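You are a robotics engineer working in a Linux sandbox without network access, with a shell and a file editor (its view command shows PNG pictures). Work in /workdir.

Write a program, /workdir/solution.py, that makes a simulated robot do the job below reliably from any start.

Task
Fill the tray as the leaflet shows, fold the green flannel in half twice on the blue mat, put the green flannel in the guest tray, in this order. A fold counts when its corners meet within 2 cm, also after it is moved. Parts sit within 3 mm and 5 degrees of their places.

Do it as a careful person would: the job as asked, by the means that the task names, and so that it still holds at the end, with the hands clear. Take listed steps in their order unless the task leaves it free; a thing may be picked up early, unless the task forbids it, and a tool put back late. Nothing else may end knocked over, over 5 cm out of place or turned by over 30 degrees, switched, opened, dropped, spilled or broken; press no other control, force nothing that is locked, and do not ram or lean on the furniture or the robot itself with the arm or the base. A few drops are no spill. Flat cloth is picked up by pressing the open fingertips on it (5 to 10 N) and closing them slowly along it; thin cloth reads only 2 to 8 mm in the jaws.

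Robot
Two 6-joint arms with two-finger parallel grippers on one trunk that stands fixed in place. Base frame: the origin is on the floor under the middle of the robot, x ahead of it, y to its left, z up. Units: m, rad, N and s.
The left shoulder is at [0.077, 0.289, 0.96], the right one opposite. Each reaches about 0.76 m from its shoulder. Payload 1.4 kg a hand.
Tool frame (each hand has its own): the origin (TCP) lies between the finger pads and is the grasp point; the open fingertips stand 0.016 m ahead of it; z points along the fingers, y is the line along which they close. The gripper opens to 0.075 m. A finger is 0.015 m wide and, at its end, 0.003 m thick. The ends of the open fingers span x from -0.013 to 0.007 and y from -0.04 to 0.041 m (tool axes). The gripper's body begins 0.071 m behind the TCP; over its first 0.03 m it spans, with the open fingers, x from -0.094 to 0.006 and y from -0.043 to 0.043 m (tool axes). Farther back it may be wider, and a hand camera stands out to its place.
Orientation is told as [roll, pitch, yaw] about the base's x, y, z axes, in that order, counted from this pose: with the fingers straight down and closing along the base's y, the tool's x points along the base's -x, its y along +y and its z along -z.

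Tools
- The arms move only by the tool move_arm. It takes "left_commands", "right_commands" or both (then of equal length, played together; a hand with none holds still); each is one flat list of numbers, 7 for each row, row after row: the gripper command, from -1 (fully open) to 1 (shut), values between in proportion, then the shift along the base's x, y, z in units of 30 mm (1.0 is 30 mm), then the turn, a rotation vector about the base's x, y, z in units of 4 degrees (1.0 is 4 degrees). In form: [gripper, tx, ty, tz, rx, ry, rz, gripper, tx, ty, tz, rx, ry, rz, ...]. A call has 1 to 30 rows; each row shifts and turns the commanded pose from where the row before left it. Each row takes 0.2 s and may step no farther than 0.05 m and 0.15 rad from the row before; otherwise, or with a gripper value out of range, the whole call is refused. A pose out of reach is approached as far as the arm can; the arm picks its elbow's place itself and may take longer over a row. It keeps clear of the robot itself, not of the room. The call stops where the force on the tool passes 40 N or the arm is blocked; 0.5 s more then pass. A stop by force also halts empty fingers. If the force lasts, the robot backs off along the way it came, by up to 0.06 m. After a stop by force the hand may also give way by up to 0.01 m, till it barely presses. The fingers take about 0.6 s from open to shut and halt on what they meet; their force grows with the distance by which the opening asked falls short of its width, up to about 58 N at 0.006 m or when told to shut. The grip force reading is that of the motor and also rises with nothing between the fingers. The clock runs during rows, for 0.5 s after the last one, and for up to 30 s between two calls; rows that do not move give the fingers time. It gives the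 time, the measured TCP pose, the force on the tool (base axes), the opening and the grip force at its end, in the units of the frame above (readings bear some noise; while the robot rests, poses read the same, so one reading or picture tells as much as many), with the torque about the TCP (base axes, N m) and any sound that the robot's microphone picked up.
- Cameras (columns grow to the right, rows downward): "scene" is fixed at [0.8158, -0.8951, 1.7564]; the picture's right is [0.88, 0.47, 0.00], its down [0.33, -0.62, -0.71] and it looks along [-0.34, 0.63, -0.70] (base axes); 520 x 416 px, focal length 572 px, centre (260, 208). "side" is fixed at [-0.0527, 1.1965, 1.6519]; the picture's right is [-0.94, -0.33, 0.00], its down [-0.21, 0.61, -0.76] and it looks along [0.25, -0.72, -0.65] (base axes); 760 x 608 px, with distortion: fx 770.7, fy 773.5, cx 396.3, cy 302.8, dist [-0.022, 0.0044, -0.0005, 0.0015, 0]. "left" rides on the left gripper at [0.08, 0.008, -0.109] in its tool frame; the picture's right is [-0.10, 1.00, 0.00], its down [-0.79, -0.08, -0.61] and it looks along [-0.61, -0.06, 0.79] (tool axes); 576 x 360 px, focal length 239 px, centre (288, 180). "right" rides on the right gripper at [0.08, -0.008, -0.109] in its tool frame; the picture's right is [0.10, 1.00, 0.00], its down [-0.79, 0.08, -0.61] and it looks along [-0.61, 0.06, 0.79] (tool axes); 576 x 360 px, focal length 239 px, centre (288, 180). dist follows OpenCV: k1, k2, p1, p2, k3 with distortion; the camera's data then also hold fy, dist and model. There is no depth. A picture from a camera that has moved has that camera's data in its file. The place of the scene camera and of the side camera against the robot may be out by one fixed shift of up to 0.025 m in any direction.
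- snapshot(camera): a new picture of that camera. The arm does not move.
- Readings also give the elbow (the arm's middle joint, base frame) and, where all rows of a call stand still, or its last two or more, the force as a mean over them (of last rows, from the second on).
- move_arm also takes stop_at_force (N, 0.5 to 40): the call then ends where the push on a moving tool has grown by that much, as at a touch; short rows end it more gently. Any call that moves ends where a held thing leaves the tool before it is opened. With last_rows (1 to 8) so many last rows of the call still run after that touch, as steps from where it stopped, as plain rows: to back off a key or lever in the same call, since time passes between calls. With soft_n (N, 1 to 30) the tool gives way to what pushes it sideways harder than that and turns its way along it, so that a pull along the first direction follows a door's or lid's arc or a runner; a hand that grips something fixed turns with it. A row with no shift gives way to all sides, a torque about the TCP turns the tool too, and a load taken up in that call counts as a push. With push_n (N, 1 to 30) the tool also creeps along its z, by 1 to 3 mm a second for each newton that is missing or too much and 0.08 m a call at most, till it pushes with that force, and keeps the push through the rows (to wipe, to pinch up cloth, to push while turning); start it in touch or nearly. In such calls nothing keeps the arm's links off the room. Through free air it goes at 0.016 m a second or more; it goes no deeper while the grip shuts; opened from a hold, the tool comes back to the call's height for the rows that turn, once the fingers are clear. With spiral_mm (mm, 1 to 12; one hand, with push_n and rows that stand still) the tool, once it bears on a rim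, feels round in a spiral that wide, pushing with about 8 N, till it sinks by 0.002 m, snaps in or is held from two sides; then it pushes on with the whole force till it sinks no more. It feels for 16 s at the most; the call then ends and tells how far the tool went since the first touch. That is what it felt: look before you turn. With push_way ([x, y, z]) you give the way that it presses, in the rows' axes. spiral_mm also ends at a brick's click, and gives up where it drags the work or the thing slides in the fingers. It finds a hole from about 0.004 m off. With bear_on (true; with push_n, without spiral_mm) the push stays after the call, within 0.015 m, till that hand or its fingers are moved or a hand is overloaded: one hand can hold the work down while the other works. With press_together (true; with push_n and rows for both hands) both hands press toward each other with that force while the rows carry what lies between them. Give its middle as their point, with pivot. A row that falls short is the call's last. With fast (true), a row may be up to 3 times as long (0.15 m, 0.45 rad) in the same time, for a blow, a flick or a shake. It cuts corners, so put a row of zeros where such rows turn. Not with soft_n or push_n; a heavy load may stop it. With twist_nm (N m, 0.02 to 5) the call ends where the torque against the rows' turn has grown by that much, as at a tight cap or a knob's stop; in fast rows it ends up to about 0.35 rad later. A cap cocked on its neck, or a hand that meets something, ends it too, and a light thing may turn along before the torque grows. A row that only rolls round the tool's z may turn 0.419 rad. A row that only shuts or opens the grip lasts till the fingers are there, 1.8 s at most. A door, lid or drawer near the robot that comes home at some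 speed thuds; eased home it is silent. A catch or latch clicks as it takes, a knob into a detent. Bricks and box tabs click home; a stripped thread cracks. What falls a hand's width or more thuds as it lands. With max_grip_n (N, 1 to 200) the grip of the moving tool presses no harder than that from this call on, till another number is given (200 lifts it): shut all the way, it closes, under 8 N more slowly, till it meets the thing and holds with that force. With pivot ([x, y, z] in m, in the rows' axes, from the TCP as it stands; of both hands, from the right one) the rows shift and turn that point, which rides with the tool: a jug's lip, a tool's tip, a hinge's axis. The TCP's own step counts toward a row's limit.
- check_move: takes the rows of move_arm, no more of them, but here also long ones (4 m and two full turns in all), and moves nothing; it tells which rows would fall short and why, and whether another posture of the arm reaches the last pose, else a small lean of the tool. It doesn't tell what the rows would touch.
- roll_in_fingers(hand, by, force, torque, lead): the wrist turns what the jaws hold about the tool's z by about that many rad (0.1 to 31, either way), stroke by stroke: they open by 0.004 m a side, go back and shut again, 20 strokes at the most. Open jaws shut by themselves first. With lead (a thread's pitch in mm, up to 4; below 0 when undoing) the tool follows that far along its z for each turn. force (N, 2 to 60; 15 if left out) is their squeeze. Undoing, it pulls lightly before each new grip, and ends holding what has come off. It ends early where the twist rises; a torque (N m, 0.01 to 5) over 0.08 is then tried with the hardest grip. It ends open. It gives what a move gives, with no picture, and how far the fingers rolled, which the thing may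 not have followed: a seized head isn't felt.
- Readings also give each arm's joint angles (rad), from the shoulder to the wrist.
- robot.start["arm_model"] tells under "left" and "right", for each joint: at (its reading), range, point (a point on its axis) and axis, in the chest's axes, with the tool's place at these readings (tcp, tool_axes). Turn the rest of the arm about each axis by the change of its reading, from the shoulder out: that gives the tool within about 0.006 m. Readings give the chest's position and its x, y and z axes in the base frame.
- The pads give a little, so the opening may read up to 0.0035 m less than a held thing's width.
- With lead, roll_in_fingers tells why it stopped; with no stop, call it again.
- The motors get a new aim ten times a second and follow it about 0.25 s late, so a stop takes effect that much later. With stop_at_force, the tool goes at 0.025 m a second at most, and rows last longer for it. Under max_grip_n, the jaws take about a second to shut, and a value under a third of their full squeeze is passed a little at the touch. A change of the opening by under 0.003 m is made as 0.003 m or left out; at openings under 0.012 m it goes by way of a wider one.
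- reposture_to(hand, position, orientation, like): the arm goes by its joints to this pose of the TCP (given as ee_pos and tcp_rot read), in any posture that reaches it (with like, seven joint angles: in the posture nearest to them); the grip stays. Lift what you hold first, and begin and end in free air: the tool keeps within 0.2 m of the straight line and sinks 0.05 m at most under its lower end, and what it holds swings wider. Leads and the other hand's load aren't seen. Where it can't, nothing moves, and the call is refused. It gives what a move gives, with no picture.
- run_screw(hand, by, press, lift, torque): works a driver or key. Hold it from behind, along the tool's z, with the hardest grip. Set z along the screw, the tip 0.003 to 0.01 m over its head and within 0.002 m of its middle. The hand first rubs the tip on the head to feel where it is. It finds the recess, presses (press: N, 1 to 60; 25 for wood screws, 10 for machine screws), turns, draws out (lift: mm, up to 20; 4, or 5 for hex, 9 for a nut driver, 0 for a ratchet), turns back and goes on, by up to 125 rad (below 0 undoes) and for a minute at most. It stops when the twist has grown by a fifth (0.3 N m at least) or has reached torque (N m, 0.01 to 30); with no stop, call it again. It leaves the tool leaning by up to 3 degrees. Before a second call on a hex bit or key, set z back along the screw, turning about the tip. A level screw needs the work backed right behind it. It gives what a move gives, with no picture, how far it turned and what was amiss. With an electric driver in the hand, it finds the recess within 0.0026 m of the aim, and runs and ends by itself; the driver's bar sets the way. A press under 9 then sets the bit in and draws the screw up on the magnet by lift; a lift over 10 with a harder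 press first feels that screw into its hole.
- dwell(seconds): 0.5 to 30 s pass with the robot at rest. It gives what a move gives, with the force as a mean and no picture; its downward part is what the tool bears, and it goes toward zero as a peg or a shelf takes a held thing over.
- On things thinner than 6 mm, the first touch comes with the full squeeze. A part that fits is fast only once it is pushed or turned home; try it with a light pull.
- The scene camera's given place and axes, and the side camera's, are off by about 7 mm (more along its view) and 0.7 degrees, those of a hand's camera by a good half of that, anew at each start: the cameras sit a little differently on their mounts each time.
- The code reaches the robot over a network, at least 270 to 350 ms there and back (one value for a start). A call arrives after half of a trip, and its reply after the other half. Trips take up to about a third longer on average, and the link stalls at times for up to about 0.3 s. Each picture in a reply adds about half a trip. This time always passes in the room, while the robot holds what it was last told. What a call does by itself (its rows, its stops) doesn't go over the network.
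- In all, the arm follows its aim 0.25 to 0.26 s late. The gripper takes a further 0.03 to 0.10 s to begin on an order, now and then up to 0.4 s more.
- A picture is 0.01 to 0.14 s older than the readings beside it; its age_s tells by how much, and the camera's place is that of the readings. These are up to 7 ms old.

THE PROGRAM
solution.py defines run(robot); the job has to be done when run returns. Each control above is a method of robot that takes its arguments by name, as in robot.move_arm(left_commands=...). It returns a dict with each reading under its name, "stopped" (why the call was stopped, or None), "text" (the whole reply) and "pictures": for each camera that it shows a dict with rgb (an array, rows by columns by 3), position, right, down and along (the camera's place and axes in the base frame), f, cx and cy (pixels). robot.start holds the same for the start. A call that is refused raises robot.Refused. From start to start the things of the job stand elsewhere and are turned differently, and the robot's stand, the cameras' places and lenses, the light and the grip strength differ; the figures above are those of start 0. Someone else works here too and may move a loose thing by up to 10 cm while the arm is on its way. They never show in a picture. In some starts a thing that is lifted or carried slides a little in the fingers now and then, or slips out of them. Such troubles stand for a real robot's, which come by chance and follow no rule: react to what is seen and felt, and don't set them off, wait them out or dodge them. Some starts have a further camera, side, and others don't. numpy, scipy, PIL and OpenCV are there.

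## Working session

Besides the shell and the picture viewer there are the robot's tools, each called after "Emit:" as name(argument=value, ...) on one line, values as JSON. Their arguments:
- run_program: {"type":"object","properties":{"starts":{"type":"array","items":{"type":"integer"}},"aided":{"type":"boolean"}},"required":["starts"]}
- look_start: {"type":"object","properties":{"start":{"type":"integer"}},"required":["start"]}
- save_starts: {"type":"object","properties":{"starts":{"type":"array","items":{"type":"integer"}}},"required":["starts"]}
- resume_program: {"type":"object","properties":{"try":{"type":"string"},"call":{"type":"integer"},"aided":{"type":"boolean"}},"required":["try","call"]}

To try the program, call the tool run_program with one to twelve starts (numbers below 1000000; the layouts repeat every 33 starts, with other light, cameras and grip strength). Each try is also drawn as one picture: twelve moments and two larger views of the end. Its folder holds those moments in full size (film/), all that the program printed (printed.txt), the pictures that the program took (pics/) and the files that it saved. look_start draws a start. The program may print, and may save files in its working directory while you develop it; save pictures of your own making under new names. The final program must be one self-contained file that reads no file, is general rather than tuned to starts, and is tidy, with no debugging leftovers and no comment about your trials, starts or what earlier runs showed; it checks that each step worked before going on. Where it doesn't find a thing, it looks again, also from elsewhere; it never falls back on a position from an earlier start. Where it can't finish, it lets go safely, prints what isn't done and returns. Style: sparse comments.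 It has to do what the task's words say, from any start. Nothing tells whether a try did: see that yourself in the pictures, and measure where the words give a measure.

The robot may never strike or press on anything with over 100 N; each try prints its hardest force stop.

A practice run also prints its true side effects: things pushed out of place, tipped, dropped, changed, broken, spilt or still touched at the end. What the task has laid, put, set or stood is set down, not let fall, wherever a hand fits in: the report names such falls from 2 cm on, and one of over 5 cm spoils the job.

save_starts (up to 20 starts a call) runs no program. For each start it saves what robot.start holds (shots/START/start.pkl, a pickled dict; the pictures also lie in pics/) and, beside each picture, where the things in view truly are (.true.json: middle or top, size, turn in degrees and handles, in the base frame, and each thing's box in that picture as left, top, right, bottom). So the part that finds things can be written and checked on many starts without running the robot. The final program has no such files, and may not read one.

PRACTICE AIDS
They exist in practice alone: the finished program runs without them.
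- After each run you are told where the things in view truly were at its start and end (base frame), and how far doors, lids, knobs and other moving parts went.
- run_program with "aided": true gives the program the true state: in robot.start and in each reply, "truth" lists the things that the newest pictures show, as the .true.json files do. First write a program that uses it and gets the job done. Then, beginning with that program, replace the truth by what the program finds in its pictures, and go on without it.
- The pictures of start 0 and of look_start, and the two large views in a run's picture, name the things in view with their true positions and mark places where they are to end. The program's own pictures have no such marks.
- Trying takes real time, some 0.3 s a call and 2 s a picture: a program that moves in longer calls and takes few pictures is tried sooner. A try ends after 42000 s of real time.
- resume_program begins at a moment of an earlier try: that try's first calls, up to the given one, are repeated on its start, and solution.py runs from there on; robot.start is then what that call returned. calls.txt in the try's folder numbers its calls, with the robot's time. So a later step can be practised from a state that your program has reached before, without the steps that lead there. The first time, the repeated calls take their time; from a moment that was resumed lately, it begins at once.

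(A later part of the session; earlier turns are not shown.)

```bash
cd /workdir && cat src/cloth.py
```

```text
# ---------------------------------------------------------------- handling the flannel

ACROSS = np.pi / 2
AHEAD, LEFT = np.array([1.0, 0.0]), np.array([0.0, 1.0])
TRAIL_WAY = towards(0.9)
LEAST_LEAN = {'left': 0.0, 'right': 0.35}
SLIDE = 0.007
ONE_LAYER, FOUR_LAYERS = 0.0057, 0.0098


class Flannel:
    def __init__(self, rig):
        self.rig = rig
        self.left, self.right = rig.arms['left'], rig.arms['right']
        self.mat_corner = rig.world.mat[:2] - MAT_HALF
        self.station = self.choose_station()
        self.folds = 0
        self.tried = []

    def choose_station(self):
        """Where the near right corner is to lie: well on the mat, yet within the right arm's reach."""
        for share in np.linspace(1, 0, 11):
            roomy = np.maximum(self.mat_corner + [0.06, 0.052], [0.295, 0.15])
            tight = np.maximum(self.mat_corner + [0.02, 0.012], [0.295, 0.1])
            spot = tight + share * (roomy - tight)
            if self.pinch_pose(self.right, spot + 0.03, ACROSS, most=0.62):
                break
        return spot

    def floor(self, xy):
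        return float(floor_at(xy, self.rig.world.tray))

    def level(self, xy, heading):
        """Whether a pinch there stays on the table or on the floor of the bay."""
        spots = xy + np.array(list(itertools.product((-0.01, 0.01), np.linspace(-0.032, 0.032, 9)))) @ rz(heading)[:2, :2].T
        floors = floor_at(spots, self.rig.world.tray)
        return floors.min() == floors.max() < TABLE + TRAY_HIGH and spots[:, 0].min() > self.mat_corner[0] - 0.02

    def pinch_pose(self, arm, xy, heading, top=0.005, most=0.77, roll=0.0, width=0.06):
        if not self.level(xy, heading):
            return None
        tip = at(xy - SLIDE * towards(heading) * (arm is self.right), self.floor(xy) + top)
        pose = arm.leaning(tip_pose(tip, rz(heading) @ rx(-roll) @ DOWN), heading, most, 0.06, LEAST_LEAN[arm.hand])
        if pose and arm.reaches(shifted(pose, 0.03 * UP), 0.02) and self.rig.clearance(arm, [arm.joints_for(pose)], width, floor=0) > 0.003:
            return pose
        return None

    def pinch_along(self, arm, xy, way, top=0.005, stray=1.5):
        """A pose that closes as nearly along that way as the arm can, or None."""
        for off in sorted(np.linspace(-stray, stray, 17), key=abs):
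            for heading in sorted(wrap(bearing(way) + off + np.array([ACROSS, -ACROSS])), key=lambda h: abs(wrap(h - 1.0))):
                pose = self.pinch_pose(arm, xy, heading, top)
                if pose:
                    return pose
        return None

    def hold(self, arm, tip, heading, toward=None):
        for back in np.arange(0, 1, 0.05) * np.sign(heading - facing(arm.hand, tip)):
            pose = arm.leaning(tip_pose(tip, tool_rot(heading - back, 0)), toward, least=LEAST_LEAN[arm.hand])
            if pose:
                return pose
        raise Trouble(f'the {arm.hand} arm cannot hold the flannel there')

    def rolled(self, arm, tip, heading, roll):
        """A pose that tilts the pinched ridge about its own length."""
        for lean in np.arange(LEAST_LEAN[arm.hand], 1.2, 0.025):
            pose = tip_pose(tip, rz(heading) @ rx(-roll) @ ry(-lean) @ DOWN)
            if arm.reaches(pose, 0.04):
                return pose
        raise Trouble(f'the {arm.hand} arm cannot hold the flannel there')

    def has_room(self, arm, poses, opening=None):
        return self.rig.clearance(arm, list(map(arm.joints_for, poses)), opening, TABLE - 0.01, alone=True) > 0.002

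    def glide(self, paths, pace, **options):
        for arm, poses in paths.items():
            if not self.has_room(arm, poses):
                raise Trouble(f'the {arm.hand} hand has no room')
        return self.rig.follow({arm.hand: poses for arm, poses in paths.items()}, pace, **options)

    @staticmethod
    def holds(arm):
        return arm.grip > 0.99 and 0.0007 < arm.opening < 0.035

    def check_hold(self, *arms):
        if not all(map(self.holds, arms)):
            raise Trouble('the flannel is not in the fingers')

    def hover(self, arm, pose, width):
        if pose is None:
            raise Trouble(f'the {arm.hand} hand cannot pinch the flannel where it lies')
        if not self.rig.travel(arm, arm.leaning(shifted(pose, 0.07 * UP)) or pose, opening=width):
            raise Trouble(f'the {arm.hand} hand was stopped on its way')

    def pinch(self, poses, force=7.0, shift=np.zeros(3)):
        """From hovering, press the open fingertips on the cloth and close them slowly."""
        rig = self.rig
        if not rig.follow({arm.hand: [shifted(pose, 0.03 * UP), shifted(pose, 0.014 * UP)] for arm, pose in poses.items()}, 0.02):
            raise Trouble('the fingers were stopped above the flannel')
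        presses = {arm: 0.7 * at(pose[0] - arm.pose[0], 0) - (0.003 + force * arm.give(pose)) * UP for arm, pose in poses.items()}
        rig.follow({arm.hand: [shifted(pose, presses[arm])] for arm, pose in poses.items()}, 0.01, rest=1)
        if not self.jaws(poses, 0, 10, shift):
            self.jaws(poses, 0, 1)
        rig.follow({arm.hand: [shifted(pose, shift + 0.012 * UP)] for arm, pose in poses.items()}, 0.02)
        self.check_hold(*poses)

    def take(self, arm, pose, width=0.058, **options):
        self.hover(arm, pose, width)
        self.pinch({arm: pose}, **options)

    def jaws(self, arms, width, rows, shift=np.zeros(3)):
        return self.rig.send({arm.hand: [shifted(arm.aim, shift * (k + 1) / rows) for k in range(rows)] for arm in arms},
                             {arm.hand: 1 - 2 * np.linspace(arm.opening, width, rows + 1)[1:].clip(0, JAW) / JAW for arm in arms})

    def move(self, tips, headings=None, pace=0.03, toward=None, **options):
        """Take the fingertips through these points, leaning as little as they may; headings are those at the end."""
        chains = {arm: np.array([tip_of(arm.aimed())] + list(points)) for arm, points in tips.items()}
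        counts = np.maximum(1, np.ceil(np.max([norm(np.diff(c, axis=0)) for c in chains.values()], 0) / 0.03)).astype(int)
        paths = {}
        for arm, points in chains.items():
            R = arm.aimed()[1]
            upright = turn(cross(R[:, 2], -UP) * np.arccos(min(-R[2, 2], 1)) / max(norm(R[:2, 2]), 1e-9)) @ R
            first = bearing(-upright[:, 0])
            steps = [a + (b - a) * (k + 1) / n for a, b, n in zip(points, points[1:], counts) for k in range(n)]
            turns = np.linspace(first, (headings or {}).get(arm, first), len(steps) + 1)[1:]
            off = turn_vec(R @ self.hold(arm, points[0], first, toward)[1].T)
            paths[arm] = []
            for k, (tip, heading) in enumerate(zip(steps, turns)):
                pose = self.hold(arm, tip, heading, toward)
                eased = tip_pose(tip, turn(off * max(0, 1 - (k + 1) / 4)) @ pose[1])
                paths[arm].append(eased if arm.reaches(eased, 0.01) else pose)
        return self.glide(paths, pace, **options)

    def carry(self, tips, *arguments, **options):
        arrived = self.move(tips, *arguments, **options)
        self.check_hold(*tips)
        if not arrived:
            raise Trouble('the hands were stopped with the flannel')

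    def let_go(self, *arms, width=0.05):
        self.jaws(arms, width, 4)
        self.rise(*arms)

    def rise(self, *arms):
        self.rig.follow({arm.hand: [arm.leaning(shifted(arm.aimed(), 0.07 * UP), margin=0.0) or arm.aimed()] for arm in arms}, 0.025)

    def survey(self, height=0.005, rows=None):
        """The flannel's outline, looked at from more places if part of it is out of sight."""
        def from_above(y, ahead=0.0):
            for more in (0, 0.04, 0.08):
                with contextlib.suppress(Trouble):
                    tip = [max(self.mat_corner[0] + 0.08, 0.3) + ahead, y + more, TABLE + 0.26]
                    self.rig.travel(self.left, self.hold(self.left, tip, ACROSS), opening=JAW)
                    break
            return self.rig.look(self.left)

        views = [from_above(y) for y in ((self.mat_corner[1] + 0.01, self.station[1] + 0.2) if rows is None else rows)]
        outline = Outline(self.rig.world, views, height)
        for y, ahead in ((0.36, 0.06), (-0.15, 0.0)) if rows is None else ():
            if not outline.found or outline.hidden.mean() > 0.03:
                views.append(from_above(self.mat_corner[1] + y, ahead))
                outline = Outline(self.rig.world, views, height)
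        if not outline.found:
            raise Trouble('the flannel is not to be seen')
        return outline

    def both(self, path, span, headings=None, origin=None, **options):
        """Carry both hands side by side; the path gives how far ahead of the station and how high."""
        x, y = self.station + [0, 0.03] if origin is None else origin
        self.carry({arm: [[x + ahead, y + aside, TABLE + z] for ahead, z in path]
                    for arm, aside in ((self.right, 0), (self.left, span))}, headings, **options)

    # ---- spreading

    def pick(self, corners, top_layer=False):
        """Pinch the first of these places that the left hand reaches; of several layers, the top one."""
        left = self.left
        for corner in corners:
            rim = self.pinch_along(left, corner.tip + (0.022 if corner.square else 0.016) * corner.inward, corner.inward)
            inner = self.pinch_along(left, corner.tip + 0.052 * corner.inward, corner.inward, 0.008 + 0.005 * self.folds, 0.8)
            if rim and not top_layer:
                self.take(left, rim)
                note('picked', self, corner.tip - self.station, corner.square)
                if not inner or left.opening < (ONE_LAYER if corner.square else FOUR_LAYERS):
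                    return corner.tip
                self.let_go(left, width=0.058)
            elif not inner:
                continue
            self.take(left, inner, force=5.0)
            note('picked top', self, corner.tip - self.station, corner.square)
            return corner.tip
        raise Trouble('the flannel lies out of reach')

    def draw_to_station(self):
        """Let the flannel hang from the left hand and trail it over the mat, up to the station."""
        left = self.left
        tip = tip_of(left.aimed())
        path = [at(self.station + along * TRAIL_WAY, TABLE + z) for along, z in ((0.42, 0.43), (0.41, 0.385), (0.02, 0.04), (0, 0.015))]
        self.carry({left: [tip + 0.08 * UP, at((tip + path[0]) / 2, TABLE + 0.38), path[0]]}, {left: bearing(TRAIL_WAY) - ACROSS}, pace=0.035, rest=2)
        self.folds = 0
        self.carry({left: path[1:]})
        self.let_go(left)

    def fetch_corner(self, outline):
        """Trail the flannel by one outermost place after another till its diagonal shows that this was a corner."""
        for _ in range(6):
            def merit(spot):
                return norm(spot - outline.centre) - 0.1 * sum(norm(spot - other) < 0.06 for other in self.tried[-3:])

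            grips = outline.grips(merit)
            self.tried.append(grips[0].tip if grips else self.station)
            self.pick(grips, self.folds > 0)
            self.draw_to_station()
            self.tried = [self.station]
            outline = self.survey()
            note('kite', self, np.ptp(outline.points @ TRAIL_WAY), outline.area / SHEET ** 2)
            if np.ptp(outline.points @ TRAIL_WAY) > 0.375:
                for corner in outline.grips(lambda spot: -spot @ TRAIL_WAY):
                    pose = (corner.tip @ TRAIL_WAY < (outline.points @ TRAIL_WAY).min() + 0.025 and
                            self.pinch_along(self.right, corner.tip + 0.022 * corner.inward, corner.inward))
                    if pose:
                        return self.take(self.right, pose)
        raise Trouble('no corner of the flannel came free')

    def trail(self, span, heading=ACROSS):
        """Let the cloth hang from both hands, then draw it onto the mat so that its lowest part stays behind."""
        self.both([(0.08, 0.35), (-0.03, 0.33)], span, {self.left: ACROSS, self.right: heading}, rest=2)
        self.folds = 0
        self.both([(-0.025, 0.3), (0.04, 0.263), (0.19, 0.115)], span, pace=0.025)

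    def put_down(self, arm):
        x, y, _ = tip_of(arm.aimed())
        for ahead in np.arange(0.04, -0.12, -0.02):
            if self.has_room(arm, [self.hold(arm, [x + ahead, y, TABLE + 0.016], ACROSS)]):
                break
        self.carry({arm: [[x + ahead, y, TABLE + 0.022]]}, {arm: ACROSS})
        self.let_go(arm)

    def spread(self, outline):
        """Get two neighbouring corners into the hands and lay the flannel out by them."""
        self.fetch_corner(outline)
        note('corner taken', self)
        outline = self.survey(rows=self.station[1] + np.array([0.1, 0.26]))
        for attempt in range(4):
            tip = tip_of(self.right.pose)
            diagonal = unit(outline.points[norm(outline.points - tip[:2]).argmax()] - tip[:2])
            grips = outline.grips(lambda spot: -spot[0] if attempt else abs(cross2(diagonal, spot - tip[:2])))
            self.pick([c for c in grips if (0.15 if c.square or attempt else 0.24) < norm(at(c.tip, TABLE) - tip) < 0.335])
            self.trail(0.245, 0.4)
            self.put_down(self.left)
            outline = self.survey(rows=self.station[1] + np.array([0.2, 0.03]))
            note('trailed', self, bool(outline.near_edge()), outline.area / SHEET ** 2)
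            if outline.near_edge():
                break
        self.put_down(self.right)
        self.rig.park(self.right)

    def recover(self):
        """Lay down whatever is held, on the mat, and clear the hands."""
        left, right = self.left, self.right
        with contextlib.suppress(Trouble):
            if self.holds(left) and self.holds(right):
                self.trail(np.clip(norm(tip_of(left.pose) - tip_of(right.pose)), 0.245, 0.28))
                self.put_down(left)
        with contextlib.suppress(Trouble):
            if self.holds(left) and not self.holds(right):
                self.free_hand(right)
                self.rig.park(right)
                self.draw_to_station()
        for arm in (left, right):
            for spot in self.station + np.array([[0.12, 0.06], [0.05, 0.04], [0.0, 0.02]]) + 0.2 * LEFT * (arm is left):
                with contextlib.suppress(Trouble):
                    if self.holds(arm) and tip_of(arm.pose)[2] > TABLE + 0.035:
                        self.carry({arm: [at(spot, TABLE + 0.025)]})
            self.free_hand(arm)
        self.rig.park(right)

    def free_hand(self, arm):
        if arm.grip > -0.3 or tip_of(arm.pose)[2] < TABLE + 0.06:
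            self.let_go(arm)

    # ---- folding

    def take_near_corners(self, corners):
        """Pinch both near corners, closing across the near edge."""
        def pose_for(arm, corner):
            ahead, inward = (corner.first, corner.second) if arm is self.right else (corner.second, corner.first)
            return self.pinch_along(arm, corner.tip + 0.018 * ahead + 0.013 * inward, -left_of(inward) * SIDE[arm.hand], stray=0.4)

        corners = dict(zip((self.right, self.left), corners))
        poses = {arm: pose_for(arm, corner) for arm, corner in corners.items()}
        for arm, pose in poses.items():
            self.hover(arm, all(poses.values()) and pose or None, 0.055)
        for arm, rough in corners.items():
            corner = Outline(self.rig.world, [self.rig.look(arm)], near=rough.tip).corner_near(rough.tip, rough.inward, 0.015)
            poses[arm] = corner and pose_for(arm, corner) or poses[arm]
        self.pinch(poses)
        note('near taken', self)
        if max(arm.opening for arm in poses) > 0.007:
            raise Trouble('a corner is doubled')

    def laid_corners(self, spots, within):
        """Each hand's camera finds the corner that lies below its own."""
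        corners = [Outline(self.rig.world, [self.rig.look(arm)], near=spot).corner_near(spot, AHEAD + side * LEFT, within)
                   for arm, spot, side in zip((self.right, self.left), spots, (1, -1))]
        note('laid', self, [c and c.tip for c in corners])
        if None in corners or abs(norm(corners[0].tip - corners[1].tip) - SHEET) > 0.015:
            return None
        return np.array([c.tip for c in corners])

    def fold_once(self, corners):
        """Lift the near edge, lay the far half down first, and bring the held corners back onto the others."""
        self.take_near_corners(corners)
        arms, span = (self.right, self.left), SHEET - 0.031
        origin = np.array([max(self.mat_corner[0] + 0.045, 0.305), self.station[1] + 0.025])
        headings = dict.fromkeys(arms, ACROSS)
        self.both([(0.08, 0.12)], span, headings, origin)
        for _ in range(3):
            self.both([(0.08, 0.32), (-0.03, 0.32)], span, headings, origin, rest=4)
            self.both([(-0.03, 0.29), (0.03, 0.264), (0.18, 0.119), (0.1, 0.09)], span, headings, origin, pace=0.025)
            below = self.laid_corners(origin + [[-0.005, -0.015], [-0.005, span + 0.014]], 0.05)
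            if below is not None and abs(below[0, 0] - below[1, 0]) < 0.025:
                break
        else:
            raise Trouble('the lower half does not lie flat')
        along = unit(below[1] - below[0])
        ahead = -left_of(along)
        spots = below + np.outer([TUNE['xr'], TUNE['xl']], ahead) + np.outer([0.013 + TUNE['yr'], -0.013 + TUNE['yl']], along)

        def glide(*path):
            self.glide({arm: [self.rolled(arm, at(spot + more * ahead, TABLE + z), bearing(along), TUNE['roll']) for more, z in path]
                        for arm, spot in zip(arms, spots)}, 0.015)

        glide((0.015, 0.045), (0, TUNE['z']))
        self.check_hold(*arms)
        note('down', self, [tip_of(arm.pose) - at(spot, TABLE) for arm, spot in zip(arms, spots)])
        self.folds = 1
        self.jaws(arms, TUNE['open'], 4)
        glide((-0.035, TUNE['z'] + 0.008), (-0.04, TUNE['z'] + 0.026))
        self.rise(*arms)
        self.rig.park(self.right)
        return below

    def reopen(self, quad):
        """Lift the strip's top layer with both hands and lay the flannel out again."""
        along = unit(quad[3] - quad[0])
        ahead = -left_of(along)
        poses = {self.right: self.pinch_along(self.right, quad[0] + 0.06 * ahead + 0.014 * along, ahead, 0.011, 0.5),
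                 self.left: self.pinch_along(self.left, quad[3] + 0.06 * ahead - 0.03 * along, ahead, 0.011, 0.5)}
        for arm, pose in poses.items():
            self.hover(arm, all(poses.values()) and pose or None, 0.055)
        self.pinch(poses, 5.0)
        note('reopening', self)
        self.trail(0.26)
        self.put_down(self.left)
        self.put_down(self.right)
        self.rig.park(self.right)

    def fold_again(self, quad):
        """Turn the strip's left end over onto its right end."""
        left, rig = self.left, self.rig
        ahead = unit(quad[1] - quad[0] + quad[2] - quad[3])
        along = unit(quad[0] - quad[3])
        heading = bearing(left_of(along))
        spot = quad[3] + 0.07 * unit(quad[2] - quad[3]) + 0.02 * along
        self.take(left, self.pinch_pose(left, spot, heading), 0.06, shift=at(0.026 * along, 0))
        note('end taken', self)

        def poses(origin, path, eased=0.0):
            return [self.rolled(left, at(origin + y * along, TABLE + z), heading, eased - roll) for y, z, roll in path]

        self.glide({left: poses(spot, ((0.026, 0.025, 0), (0.04, 0.065, 0.2), (0.08, 0.1, 0.5)))}, 0.02)
        self.check_hold(left)
        view = rig.inspect(self.right, at(quad[0] + 0.03 * ahead, TABLE), 0.25)
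        rig.park(self.right)
        corner = self.follow_corner(view, quad[0], -along, ahead)
        note('still corner', self, corner, corner - quad[0])
        end = corner + 0.065 * left_of(along) - TUNE['y2'] * along
        for eased in np.arange(0, 0.41, 0.08):
            down = poses(end, ((-0.107, 0.115, 0.8), (-0.052, 0.095, 1.0), (-0.012, 0.06, 1.05), (0, 0.036, 1.05)), eased)
            away = poses(end, ((0.028, 0.036, 0.95), (0.062, 0.045 + 0.03 * eased, 0.85), (0.07, 0.11, 0.5)), eased)
            if self.has_room(left, down + away, 0.035):
                break
        self.glide({left: down}, 0.018)
        self.check_hold(left)
        note('down2', self, tip_of(left.pose) - at(end, TABLE), eased)
        self.folds = 2
        self.jaws([left], 0.035, 4)
        self.glide({left: away}, 0.012)

    def follow_corner(self, view, corner, along, ahead):
        """Where the two edges that met near this corner meet now."""
        outline = Outline(self.rig.world, [view], 0.008, near=corner)
        points = outline.points - corner if outline.found else np.zeros((0, 2))
        u, v = points @ along, points @ ahead
        ends, sides = u[(u < 0.04) & (v > 0.015) & (v < 0.06)], v[(v < 0.03) & (u > 0.03) & (u < 0.08)]
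        if min(len(ends), len(sides)) < 10:
            raise Trouble('the strip has shifted')
        return corner + np.median(ends) * along + np.median(sides) * ahead

    def stow(self, quad):
        """Lift the folded flannel by its near edge and trail it into the tray's bay, from right to left."""
        left, tray = self.left, self.rig.world.tray
        ahead = unit(quad[1] - quad[0] + quad[2] - quad[3])
        spot = quad[0] + TUNE['d3'] * unit(quad[3] - quad[0]) + 0.026 * ahead
        self.take(left, self.pinch_pose(left, spot, bearing(left_of(ahead)), 0.011, roll=0.2), JAW, force=8.0, shift=at(0.03 * ahead, 0))
        note('packet taken', self)
        self.carry({left: [at(spot + x * ahead, TABLE + z) for x, z in ((0.03, 0.045), (0.06, 0.12), (0.08, 0.18))]}, pace=0.02)
        path = ((-0.088, 0.175), (-0.088, 0.135), (-0.045, 0.115), (0.005, 0.065), (0.02, 0.04), (0.024, 0.022))
        points = carry(flat_pose(tray), [(BAY[0] + TUNE['d3'] - 0.072, y, BAY_FLOOR + z) for y, z in path])
        self.carry({left: points[:1]}, {left: tray[2]}, pace=0.025, rest=2)
        note('over bay', self)
        self.carry({left: points[1:]}, pace=0.015)
        self.let_go(left, width=0.06)
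```

```bash
cd /workdir && cat src/rig.py src/outline.py src/setup.py
```

```text
# ---------------------------------------------------------------- room to move

def box_distance(points, pose, half):
    d = np.abs((points - pose[0]) @ pose[1]) - half
    return norm(np.maximum(d, 0)) + np.minimum(d.max(-1), 0)


@functools.lru_cache(None)
def hand_balls(hand, opening):
    """The hand as balls (x, y, z, radius) in the tool's frame."""
    balls = []
    for z in (0.016, 0.012, 0.007, 0.0, -0.008, -0.016, -0.025, -0.033, -0.04, -0.048, -0.06, -0.07):
        far, thick = (np.interp(-z, -FINGER[:, 0], FINGER[:, k]) for k in (1, 2))
        for x in np.linspace(far, FINGER_NEAR, 2 + int(-far / 0.009)):
            balls += [(x, side * (opening / 2 + y), z, 0.0) for side in (-1, 1) for y in (0, thick)]
    balls += [(x, y, z, 0.008) for x in np.linspace(-0.087, -0.002, 6) for y in np.linspace(-0.04, 0.04, 6) for z in (-0.066, -0.082)]
    balls += [(-0.044, 0, z, 0.035) for z in (-0.11, -0.14, -0.17)]
    balls += [(x, 0.006 * SIDE[hand], -0.117, 0.01) for x in (0.0, 0.015, 0.03, 0.045, 0.06)]
    return np.array(balls + [(0.085, 0.008 * SIDE[hand], -0.117, 0.024)])


def link_balls(hand, q):
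    shoulder, elbow, wrist, centre = chain(hand, q)[1][1:5]
    balls = [np.r_[a + (b - a) * s, 0.04] for a, b in ((shoulder, elbow), (elbow, wrist)) for s in (0.4, 0.6, 0.8, 1.0)]
    return np.array(balls + [np.r_[wrist, 0.05], np.r_[centre, 0.05]])


BULKY_HAND = np.array([[-0.044, 0, -0.12, 0.04], [-0.044, 0, -0.07, 0.068], [-0.02, 0.025, -0.03, 0.035], [-0.02, -0.025, -0.03, 0.035],
                       [0, 0, 0, 0.025], [0.085, 0, -0.117, 0.034], [0.035, 0, -0.117, 0.025]])


def moved_balls(pose, balls):
    return np.c_[carry(pose, balls[:, :3]), balls[:, 3]]


PLATE = (np.array([0.0375, 0.0, 0.87]), np.eye(3)), np.array([0.1175, 0.42, 0.027])


def robot_distance(points):
    d = box_distance(points, *PLATE) - 0.008
    for hand in SIDE:
        d = np.minimum(d, norm(points - arm_base(hand) + [0, 0, 0.02]) - 0.07)
    return d


def tray_distance(points, tray):
    local = (points - at(tray, TABLE)) @ rz(tray[2])
    xy, z = local[..., :2], local[..., 2]
    d = box_distance(local, (np.zeros(3), np.eye(3)), np.r_[TRAY_HALF, TRAY_HIGH])
    return np.maximum(d, np.minimum(BAY_HALF - np.abs(xy - BAY).max(-1), z - BAY_FLOOR))


def floor_at(xy, tray):
    """The height of table or tray at these places."""
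    local = (xy - tray[:2]) @ rz(tray[2])[:2, :2]
    return TABLE + np.where(np.all(np.abs(local - BAY) < BAY_HALF, -1), BAY_FLOOR, TRAY_HIGH) * np.all(np.abs(local) < TRAY_HALF, -1)


def leaflet_distance(points, tray):
    x, y, z = np.moveaxis((points - at(tray, TABLE)) @ rz(tray[2]), -1, 0)
    foot = np.interp(y, (-0.25, -0.2), (0.32, 0.24))
    return np.maximum(np.maximum(0.83 * (foot - x) + 0.56 * z, y - 0.23), z - 0.27)


def laundry_distance(points, mat):
    x, y, z = np.moveaxis((points - at(mat, TABLE)) @ rz(mat[2]), -1, 0)
    return np.maximum(z - 0.06, np.minimum(0.28 - y, np.maximum(0.2 - x, -y)))


# ---------------------------------------------------------------- the robot

PARKED = {hand: (np.array([0.24, 0.56 * SIDE[hand], 0.99]), tool_rot(0.9 * SIDE[hand], 0.2)) for hand in SIDE}


def spline(waypoints, lengths, pace):
    """Rows along a chain of legs, gentle at both ends; a leg is a function of its share."""
    ends = np.cumsum(lengths)
    total = max(ends[-1], 1e-6)
    count = max(2, int(np.ceil(total / pace + min(2.0, total / pace * 2))))
    speed = np.minimum(np.minimum(np.arange(count) + 0.5, np.arange(count)[::-1] + 0.3) / 2, 1)
    out = []
    for s in np.cumsum(speed) / speed.sum() * total:
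        k = min(np.searchsorted(ends, s), len(ends) - 1)
        out.append(waypoints[k](1 - (ends[k] - s) / max(lengths[k], 1e-9)))
    return out


def stride(a, b):
    d = gap(a, b)
    return max(norm(d[:3]), 0.3 * norm(d[3:]))


class Arm:
    def __init__(self, hand, reading):
        self.hand = hand
        self.flaws = FLAW_MEAN
        self.sense, self.drift = np.zeros(6), np.zeros(6)
        self.q = None
        self.hear(reading)
        self.aim, self.unsure = self.read, True
        self.load = np.zeros((0, 4))
        self.grip = 1 - 2 * min(self.opening / JAW, 1)
        self.given_mount = compose(invert(self.read), View(reading['pictures'][hand]).given)
        self.mount, self.mounts_read = self.given_mount, 1

    def hear(self, reading):
        get = lambda name: np.array(reading[f'{self.hand}_{name}'], float)
        q = np.delete(get('joint angles'), 2)
        if self.q is not None:
            self.sense = np.clip(self.sense + (q - self.q) / 0.003 * (np.abs(q - self.q) > 0.0025), -1, 1)
        self.q = q
        self.read = get('ee_pos'), Rot.from_euler('xyz', get('tcp_rot')).as_matrix() @ DOWN
        self.opening, self.force = float(get('opening')), get('contact_force')

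    @property
    def pose(self):
        return nudged(flawed(self.hand, self.flaws, self.read, self.q, self.sense)[0], self.drift)

    def pose_at(self, q):
        return flawed(self.hand, self.flaws, fk(self.hand, q), q, np.zeros(6))[0]

    def joints_for(self, pose):
        return joints_for(self.hand, self.flaws, pose)

    def reaches(self, pose, margin=0.03):
        return slack(self.joints_for(pose)) > margin

    def command_for(self, pose):
        if not self.reaches(pose, -0.02):
            pose = self.leaning(pose, most=0.2, margin=-0.02)
        if pose is None:
            raise Trouble(f'the {self.hand} arm does not reach there')
        return fk(self.hand, self.joints_for(pose))

    def aimed_joints(self):
        q = ik(self.hand, self.aim)
        return self.q if q is None else q

    def aimed(self):
        return self.pose_at(self.aimed_joints())

    def give(self, pose):
        """How far the fingertips yield upward per newton."""
        tool, points, axes = chain(self.hand, self.joints_for(pose))
        return (cross(axes, tip_of(tool) - points)[:, 2] ** 2 / JOINT_STIFFNESS).sum()

    def leaning(self, pose, toward=None, most=1.8, margin=0.04, least=0.0):
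        """The pose, leant outward about its fingertips as far as it takes to reach it; None if that does not help."""
        way = rz(facing(self.hand, pose[0]) if toward is None else toward)
        for lean in np.arange(least, most, 0.025):
            leant = tip_pose(tip_of(pose), way @ ry(-lean) @ way.T @ pose[1])
            if self.reaches(leant, margin):
                return leant
        return None


class Rig:
    def __init__(self, robot):
        self.robot = robot
        self.arms = {hand: Arm(hand, robot.start) for hand in SIDE}
        self.cameras = [name for name in ('scene', 'side') if name in robot.start['pictures']]
        self.world = None
        self.things = []
        self.lowest, self.heap = TABLE, 0.0
        self.casts = {}
        self.stopped = None

    def call(self, control, **arguments):
        reply = getattr(self.robot, control)(**arguments)
        for arm in self.arms.values():
            arm.hear(reply)
        self.stopped = reply['stopped']
        return reply

    def send(self, commands, grips=None, rest=0, **options):
        """Play commanded poses, hand by hand; true if the call was not stopped."""
        count = max(len(poses) for poses in commands.values()) + rest
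        rows = {}
        for hand, poses in commands.items():
            arm = self.arms[hand]
            poses = [arm.aim] + list(poses)
            poses += poses[-1:] * (count + 1 - len(poses))
            grip = np.broadcast_to((grips or {}).get(hand, arm.grip), count)
            rows[hand] = np.c_[grip, [gap(b, a) for a, b in zip(poses, poses[1:])]]
            arm.aim, arm.grip = poses[-1], float(grip[-1])
        sizes = np.max([np.maximum(norm(r[:, 1:4]) / 0.049, norm(r[:, 4:]) / 0.147) for r in rows.values()], 0)
        parts = (sizes / (3 if options.get('fast') else 1)).astype(int) + 1
        count = parts.sum()
        for hand, r in rows.items():
            rows[hand] = np.repeat(np.c_[r[:, 0], r[:, 1:] / parts[:, None] / np.repeat([0.03, np.radians(4)], 3)], parts, 0)
        for k in range(0, count, 30):
            reply = self.call('move_arm', **{f'{hand}_commands': r[k:k + 30].ravel().tolist() for hand, r in rows.items()}, **options)
            lost = self.stopped or 'out of reach' in reply['text']
            if lost or 'push_n' in options:
                for hand in rows:
                    self.arms[hand].aim, self.arms[hand].unsure = self.arms[hand].read, not self.stopped
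            if lost:
                return False
        return True

    def follow(self, paths, pace=0.04, grips=None, rest=0, **options):
        """Move the hands together along straight legs through true poses."""
        chains = {hand: [self.arms[hand].aimed()] + list(poses) for hand, poses in paths.items()}
        legs = range(max(map(len, chains.values())) - 1)
        lengths = [max(stride(c[k], c[k + 1]) for c in chains.values()) for k in legs]
        rows = spline([lambda s, k=k: {hand: between(c[k], c[k + 1], s) for hand, c in chains.items()} for k in legs], lengths, pace)
        return self.send({hand: [self.arms[hand].command_for(row[hand]) for row in rows] for hand in paths}, grips, rest, **options)

    def line(self, arm, *poses, pace=0.03, opening=None, **options):
        grips = None if opening is None else {arm.hand: 1 - 2 * opening / JAW}
        return self.follow({arm.hand: poses}, pace, grips, **options)

    def swing(self, arm, joints, pace=0.04, opening=None, **options):
        """Move through joint postures."""
        if arm.unsure:
            self.anchor(arm)
        arm.drift = np.zeros(6)
        qs = [arm.aimed_joints()] + list(joints)
        dense = [a + (b - a) * s for a, b in zip(qs, qs[1:]) for s in np.linspace(0, 1, 8, endpoint=False)] + qs[-1:]
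        poses = [fk(arm.hand, q) for q in dense]
        legs = [lambda s, a=a, b=b: fk(arm.hand, a + (b - a) * s) for a, b in zip(dense, dense[1:])]
        rows = spline(legs, [stride(a, b) for a, b in zip(poses, poses[1:])], pace)
        return self.send({arm.hand: rows}, None if opening is None else {arm.hand: 1 - 2 * opening / JAW}, **options)

    def anchor(self, arm):
        """Make the commanded pose a known one."""
        p, R = arm.aim = arm.read
        arm.unsure = False
        try:
            self.call('reposture_to', hand=arm.hand, position=p.tolist(), orientation=Rot.from_matrix(R @ DOWN).as_euler('xyz').tolist())
        except self.robot.Refused:
            pass

    def clearance(self, arm, qs, opening=None, floor=None, ignore=(), load=True, alone=False):
        """The least room that arm, hand and load have in these postures."""
        shape = hand_balls(arm.hand, round(max(arm.opening, 0) if opening is None else opening, 3))
        shape = np.vstack([shape, arm.load]) if load else shape
        hand = np.vstack([moved_balls(arm.pose_at(q), shape) for q in qs])
        links = np.vstack([link_balls(arm.hand, q) for q in qs])
        balls = np.vstack([hand, links])
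        points, tray = balls[:, :3], self.world.tray
        rooms = [tray_distance(points, tray), leaflet_distance(points, tray), laundry_distance(points, self.world.mat)]
        rooms += [thing.distance(points) for thing in self.things if thing not in ignore and thing.base is not arm]
        rooms.append(points[:, 2] - (self.lowest if floor is None else floor))
        if self.heap:
            rooms.append(box_distance(points, flat_pose(self.world.mat), np.r_[MAT_HALF - 0.02, self.heap]))
        room = min((np.min(rooms, 0) - balls[:, 3]).min(), (robot_distance(hand[:, :3]) - hand[:, 3]).min())
        if alone:
            return room
        other = next(a for a in self.arms.values() if a is not arm)
        other_links = link_balls(other.hand, other.q)
        other_balls = np.vstack([moved_balls(other.pose, BULKY_HAND), other_links])
        between_arms = (norm(points[:, None] - other_balls[:, :3]) - other_balls[:, 3] - balls[:, 3:]).min() - 0.02
        return min(room, between_arms, norm(links[:, None, :3] - other_links[:, :3]).min() - 0.17)

    def way(self, arm, start, goal, opening=None):
        """Postures that lead from one to the other with room to spare, or None."""
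        wanted = min(0.025, self.clearance(arm, [start], opening), self.clearance(arm, [goal], opening)) - 0.003

        def raised(q, z, inward):
            p, R = arm.pose_at(q)
            p = at(p[:2] + inward * unit(arm_base(arm.hand)[:2] - p[:2]), max(p[2], TABLE + z))
            pose = arm.leaning((p, R), most=1.0)
            return pose and arm.joints_for(pose)

        routes = [[]]
        for inward, z in itertools.product((0, 0.06, -0.06), (0.1, 0.14, 0.18, 0.24, 0.3)):
            a, b = raised(start, z, inward), raised(goal, z, inward)
            routes += [[a], [b], [a, b]]
        for route in routes:
            if any(q is None for q in route):
                continue
            qs = [start] + route + [goal]
            steps = [max(2, int(stride(fk(arm.hand, a), fk(arm.hand, b)) / 0.015)) for a, b in zip(qs, qs[1:])]
            dense = [a + (b - a) * s for a, b, n in zip(qs, qs[1:], steps) for s in np.arange(1, n + 1) / n]
            if all(self.clearance(arm, dense[k::3], opening) > wanted for k in range(min(3, len(dense)))):
                return qs[1:]
        return None

    def travel(self, arm, pose, opening=None, pace=0.042, **options):
        goal = arm.joints_for(pose)
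        if slack(goal) < 0:
            raise Trouble(f'the {arm.hand} arm does not reach there')
        widest = max(arm.opening, opening or 0)
        route = self.way(arm, arm.aimed_joints(), goal, widest)
        if route is None:
            raise Trouble(f'no free way for the {arm.hand} arm')
        return self.swing(arm, route, pace, opening, **options)

    def park(self, arm):
        for _ in range(3):
            with contextlib.suppress(Trouble):
                if self.travel(arm, PARKED[arm.hand]):
                    return
            higher = arm.leaning(shifted(arm.pose, 0.03 * UP), most=0.5, margin=0.0)
            if higher:
                self.line(arm, higher)
        raise Trouble(f'the {arm.hand} arm cannot get back')

    def jaws(self, arm, opening, rows=1, **options):
        widths = np.linspace(arm.opening, opening, rows + 1)[1:]
        return self.send({arm.hand: [arm.aim] * rows}, {arm.hand: 1 - 2 * widths / JAW}, **options)

    def picture(self, camera):
        view = View(self.robot.snapshot(camera=camera)['pictures'][camera])
        view.camera = camera
        if camera in self.arms:
            arm = self.arms[camera]
            arm.mounts_read += 1
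            arm.given_mount = between(arm.given_mount, compose(invert(arm.read), view.given), 1 / arm.mounts_read)
            view.hand, view.opening = camera, arm.opening
            view.state = compose(view.given, invert(arm.given_mount)), arm.q, arm.sense
        return view

    def place_view(self, view):
        arm = self.arms[view.hand]
        view.mount = arm.mount
        view.mask_gripper(arm.mount, view.opening)
        free = view.free.copy()
        view.tray_met = self.world.sight(view, [solid for thing in self.things for solid in thing.solids()])
        view.tool = compose(view.pose, invert(arm.mount))
        self.balance(view)
        view.free = free
        for each in self.arms.values():
            each.flaws = self.world.flaws(each.hand)
        arm.drift = np.zeros(6)
        arm.drift = gap(view.tool, arm.pose)
        return view

    def balance(self, view):
        """Take out the camera's colour cast, as judged by the mat."""
        logs = np.log(cv2.GaussianBlur(view.colour, (0, 0), 0.8))
        hues = logs[..., 1:2] - logs[..., ::2]
        spots = np.array(list(itertools.product(np.linspace(-0.95, 0.95, 40), repeat=2))) * MAT_HALF
        spots = carry(flat_pose(self.world.mat), np.c_[spots, np.zeros(len(spots))])
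        uv = view.project(spots[view.local(spots)[:, 2] > 0.05])
        found = sample(hues, np.vstack([uv[view.sees(uv)], [0, 0]]))[:-1]
        found = found[found[:, 0] - found[:, 1] > 0.2]
        casts = self.casts.setdefault(view.camera, [])
        if len(found) > 150:
            casts.append(np.median(found, 0) - MAT_HUES)
        view.hues = hues - (np.median(casts, 0) if casts else np.zeros(2)).astype(np.float32)

    def look(self, arm):
        return self.place_view(self.picture(arm.hand))

    def inspect(self, arm, target, distance, leans=(0.0, 1.2), swerves=(0, 0.5, -0.5), spin=0.0, opening=JAW):
        """Look at a place from as steeply above as the arm can."""
        for lean, swerve in itertools.product(np.arange(*leans, 0.1), swerves):
            pose = watching(arm.hand, target, distance, lean, spin, swerve)
            q = arm.joints_for(pose)
            if slack(q) > 0.05 and self.clearance(arm, [q], opening) > 0.02:
                self.travel(arm, pose, opening)
                return self.look(arm)
        raise Trouble(f'the {arm.hand} hand finds no place to look from')


def facing(hand, point):
    return bearing(point[:2] - arm_base(hand)[:2])


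def watching(hand, target, distance, lean, spin=0.0, swerve=0.0, off_axis=0.33):
    """The tool pose whose camera sees the target from that far, in the clear part of its picture."""
    R = tool_rot(facing(hand, target) + swerve, lean, spin)
    return target - R @ (np.array([0.08, 0, -0.109]) + distance * np.array([-np.sin(off_axis), 0, np.cos(off_axis)])), R


# ---------------------------------------------------------------- seeing the flannel

SHEET = 0.31


def greenness(view):
    gr, gb = view.hues[..., 0], view.hues[..., 1]
    return np.minimum(np.minimum(gr, gb - 0.04), gr + 0.8 * gb - 0.17)


def greyness(view):
    grey = (norm(view.hues - np.float32([-0.04, 0.06])) < 0.11) | ((view.light < 0.2 * np.median(view.light)) & (greenness(view) < 0))
    return cv2.dilate(cv2.morphologyEx(grey.astype(np.uint8), cv2.MORPH_OPEN, np.ones((5, 5))), np.ones((3, 3)))


def cloth_map(views, points):
    """For points in the room: whether the views all show flannel there, and whether none of them sees the place."""
    score = np.full(points.shape[:-1], np.inf, np.float32)
    for view in views:
        uv = view.project(points)
        seen = view.sees(uv) & (view.local(points)[..., 2] > 0.03) & (sample(greyness(view), uv) == 0)
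        score = np.where(seen, np.minimum(score, sample(greenness(view), uv)), score)
    hidden = np.isinf(score)
    return cv2.morphologyEx(((score > 0) & ~hidden).astype(np.uint8), cv2.MORPH_OPEN, np.ones((3, 3))), hidden


def main_patch(mask, cell=None):
    """The biggest patch of a mask, or the fair-sized one that comes nearest to a cell."""
    count, labels, stats, _ = cv2.connectedComponentsWithStats(mask)
    areas = np.r_[0, stats[1:, cv2.CC_STAT_AREA]]
    cells = np.argwhere(areas[labels] > 150)
    if cell is None or not len(cells):
        return (labels == max(areas.argmax(), 1)).astype(np.uint8)
    return (labels == labels[tuple(cells[norm(cells - cell).argmin()])]).astype(np.uint8)


def fit_line(points):
    centre = points.mean(0)
    _, spread, axes = np.linalg.svd(points - centre, full_matrices=False)
    return centre, axes[0] * np.sign(axes[0] @ (points[-1] - points[0])), spread[1] / np.sqrt(len(points))


def cross2(a, b):
    return a[..., 0] * b[..., 1] - a[..., 1] * b[..., 0]


def left_of(way):
    return np.array([-way[1], way[0]])


def towards(angle):
    return np.array([np.cos(angle), np.sin(angle)])


class Corner:
    """A bend of the outline, with lines fitted to its two legs."""

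    def __init__(self, outline, k):
        count = len(outline.points)
        legs = [fit_line(outline.points[(k + way * np.arange(5, 24)) % count]) for way in (1, -1)]
        (a, self.first, bent_a), (b, self.second, bent_b) = legs
        self.angle = np.arctan2(cross2(self.first, self.second), self.first @ self.second) % (2 * np.pi)
        self.inward = unit(self.first + self.second) if self.angle < 2.4 else -outline.normals[k]
        meeting = a + self.first * cross2(b - a, self.second) / max(cross2(self.first, self.second), 0.1)
        self.blunt = norm(outline.points - meeting).min()
        self.bent = max(bent_a, bent_b)
        self.seen = not outline.hidden[(k + np.arange(-15, 16)) % count].any()
        self.square = self.seen and abs(self.angle - np.pi / 2) < 0.3 and self.blunt < 0.0095 and self.bent < 0.002
        self.tip = meeting + 0.004 * self.inward if self.square else outline.points[k]


class Outline:
    """The flannel's outline from above, counterclockwise."""

    STEP = 0.002

    def __init__(self, world, views, height=0.005, near=None):
        self.origin = world.mat[:2] - MAT_HALF - [0.1, 0.28]
        xs, ys = (o + self.STEP * np.arange(n) for o, n in zip(self.origin, (320, 470)))
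        cloth, self.unseen = cloth_map(views, np.stack(np.broadcast_arrays(xs[:, None], ys[None], TABLE + height), -1))
        patch = main_patch(cloth, None if near is None else (near - self.origin) / self.STEP)
        self.mask = ndimage.binary_fill_holes(patch).astype(np.uint8)
        self.area = self.mask.sum() * self.STEP ** 2
        self.found = self.area > 0.002
        if not self.found:
            return
        cells = max(cv2.findContours(self.mask, cv2.RETR_EXTERNAL, cv2.CHAIN_APPROX_NONE)[0], key=len)[:, 0, ::-1]
        if cross2(cells, np.roll(cells, -1, 0)).sum() < 0:
            cells = cells[::-1]
        ring = ndimage.gaussian_filter1d(self.origin + self.STEP * cells, 1.0, axis=0, mode='wrap')
        lengths = np.r_[0, np.cumsum(norm(np.roll(ring, -1, 0) - ring))]
        marks = np.arange(0, lengths[-1], self.STEP)
        points = np.column_stack([np.interp(marks, lengths[:-1], ring[:, k], period=lengths[-1]) for k in (0, 1)])
        self.normals = unit(np.roll(points, 4, 0) - np.roll(points, -4, 0))[:, ::-1] * [-1, 1]
        self.points = points + 0.5 * self.STEP * self.normals
        self.hidden = self.lookup(ndimage.binary_dilation(self.unseen, iterations=2), self.points)
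        self.inside = self.origin + self.STEP * np.argwhere(self.mask)
        self.centre = self.inside.mean(0)

    def lookup(self, grid, points):
        i, j = np.clip(np.round((points - self.origin) / self.STEP).astype(int), 0, np.array(grid.shape) - 1).T
        return grid[i, j]

    def corners(self):
        back, on = self.points - np.roll(self.points, 9, 0), np.roll(self.points, -9, 0) - self.points
        bend = np.arctan2(cross2(back, on), (back * on).sum(1))
        return [Corner(self, k) for k in np.flatnonzero((bend > 0.7) & (bend == ndimage.maximum_filter1d(bend, 21, mode='wrap')))]

    def grips(self, merit):
        """Places on the rim to pinch, best first; corners, and square ones above all, count for more."""
        rated = [(merit(c.tip) + (0.06 if c.square else 0.02), c) for c in self.corners()]
        rated += [(merit(self.points[k]), Corner(self, k)) for k in range(0, len(self.points), 12)]
        return [corner for _, corner in sorted(rated, key=lambda pair: -pair[0]) if corner.seen]

    def corner_near(self, spot, inward, within):
        """The square corner that opens that way, near a spot; or None."""
        corners = self.corners() if self.found else []
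        fitting = [c for c in corners if c.square and c.inward @ unit(inward) > 0.85 and norm(c.tip - spot) < within]
        return min(fitting, key=lambda c: norm(c.tip - spot), default=None)

    def near_edge(self):
        """The corners at the right and left end of a whole edge that lies toward the robot, or None."""
        for right, left in itertools.permutations([c for c in self.corners() if c.square], 2):
            along = unit(left.tip - right.tip)
            ahead = -left_of(along)
            straight = ((self.points - right.tip) @ ahead).min() > -0.025
            square = min(right.inward @ unit(ahead + along), left.inward @ unit(ahead - along)) > 0.93
            if -0.04 < norm(left.tip - right.tip) - SHEET < 0.018 and along[1] > 0.8 and straight and square and self.area > 0.57 * SHEET ** 2:
                return right, left
        return None

    def quad(self):
        """Where lines along its four sides meet: near right, far right, far left, near left."""
        yaw = wrap(np.radians(cv2.minAreaRect(self.points.astype(np.float32))[2]), np.pi / 2)
        lines = []
        for k in range(4):
            out = towards(yaw + (k - 1) * np.pi / 2)
            depth, along = self.points @ out, self.points @ left_of(out)
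            middle = np.abs(along - (along.max() + along.min()) / 2) < np.ptp(along) / 2 - 0.02
            lines.append(fit_line(self.points[middle & (depth > self.centre @ out)])[:2])
        return np.array([a + u * cross2(b - a, v) / cross2(u, v) for (a, u), (b, v) in zip(lines[-1:] + lines, lines)])


# ---------------------------------------------------------------- getting the bearings

def get_bearings(rig):
    """Find mat and tray, and learn from them where the hands and their cameras truly are."""
    for hand, arm in rig.arms.items():
        rig.swing(arm, [ik(hand, PARKED[hand])], opening=JAW)
    views = [rig.picture(camera) for camera in rig.cameras]
    scans = [(scan_table(v, False, (0.45, 0.0), (0.25, 0.3)), scan_table(v, True, (0.47, 0.35), (0.25, 0.4))) for v in views]
    (tray, _), (mat, _) = max(scans, key=lambda scan: scan[0][1] + scan[1][1])
    rig.world = World(tray, mat)
    for hand, arm in rig.arms.items():
        for k, (offset, distance, lean, spin, swerve) in enumerate((((0.0, 0.06), 0.36, 0.15, 0, 0), ((0.03, 0.0), 0.3, 0.2, 0.9, -0.3),
                                                                    ((0.0, 0.05), 0.3, 0.2, -0.9, 0.3), ((0.06, 0.0), 0.27, 0.55, 0, 0))):
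            for more in np.arange(0, 0.6, 0.1):
                pose = watching(hand, at(rig.world.tray[:2] + offset, TABLE + 0.02), distance, lean + more, spin, swerve)
                pose[0][2] = max(pose[0][2], 0.9)
                if arm.reaches(pose, 0.08):
                    break
            rig.swing(arm, [arm.joints_for(pose)], rest=1)
            view = rig.picture(hand)
            if k == 0:
                arm.mount = fit_mount([view, View(rig.robot.start['pictures'][hand])], arm.given_mount)
            rig.place_view(view)
        stretched = np.array([-SIDE[hand] * facing(hand, rig.world.tray) - 0.25, 0.95, 0.6, 1.43, np.pi / 2, 0.0])
        rig.swing(arm, [stretched], rest=1)
        rig.look(arm)
        rig.swing(arm, [ik(hand, PARKED[hand])])
    return views
```

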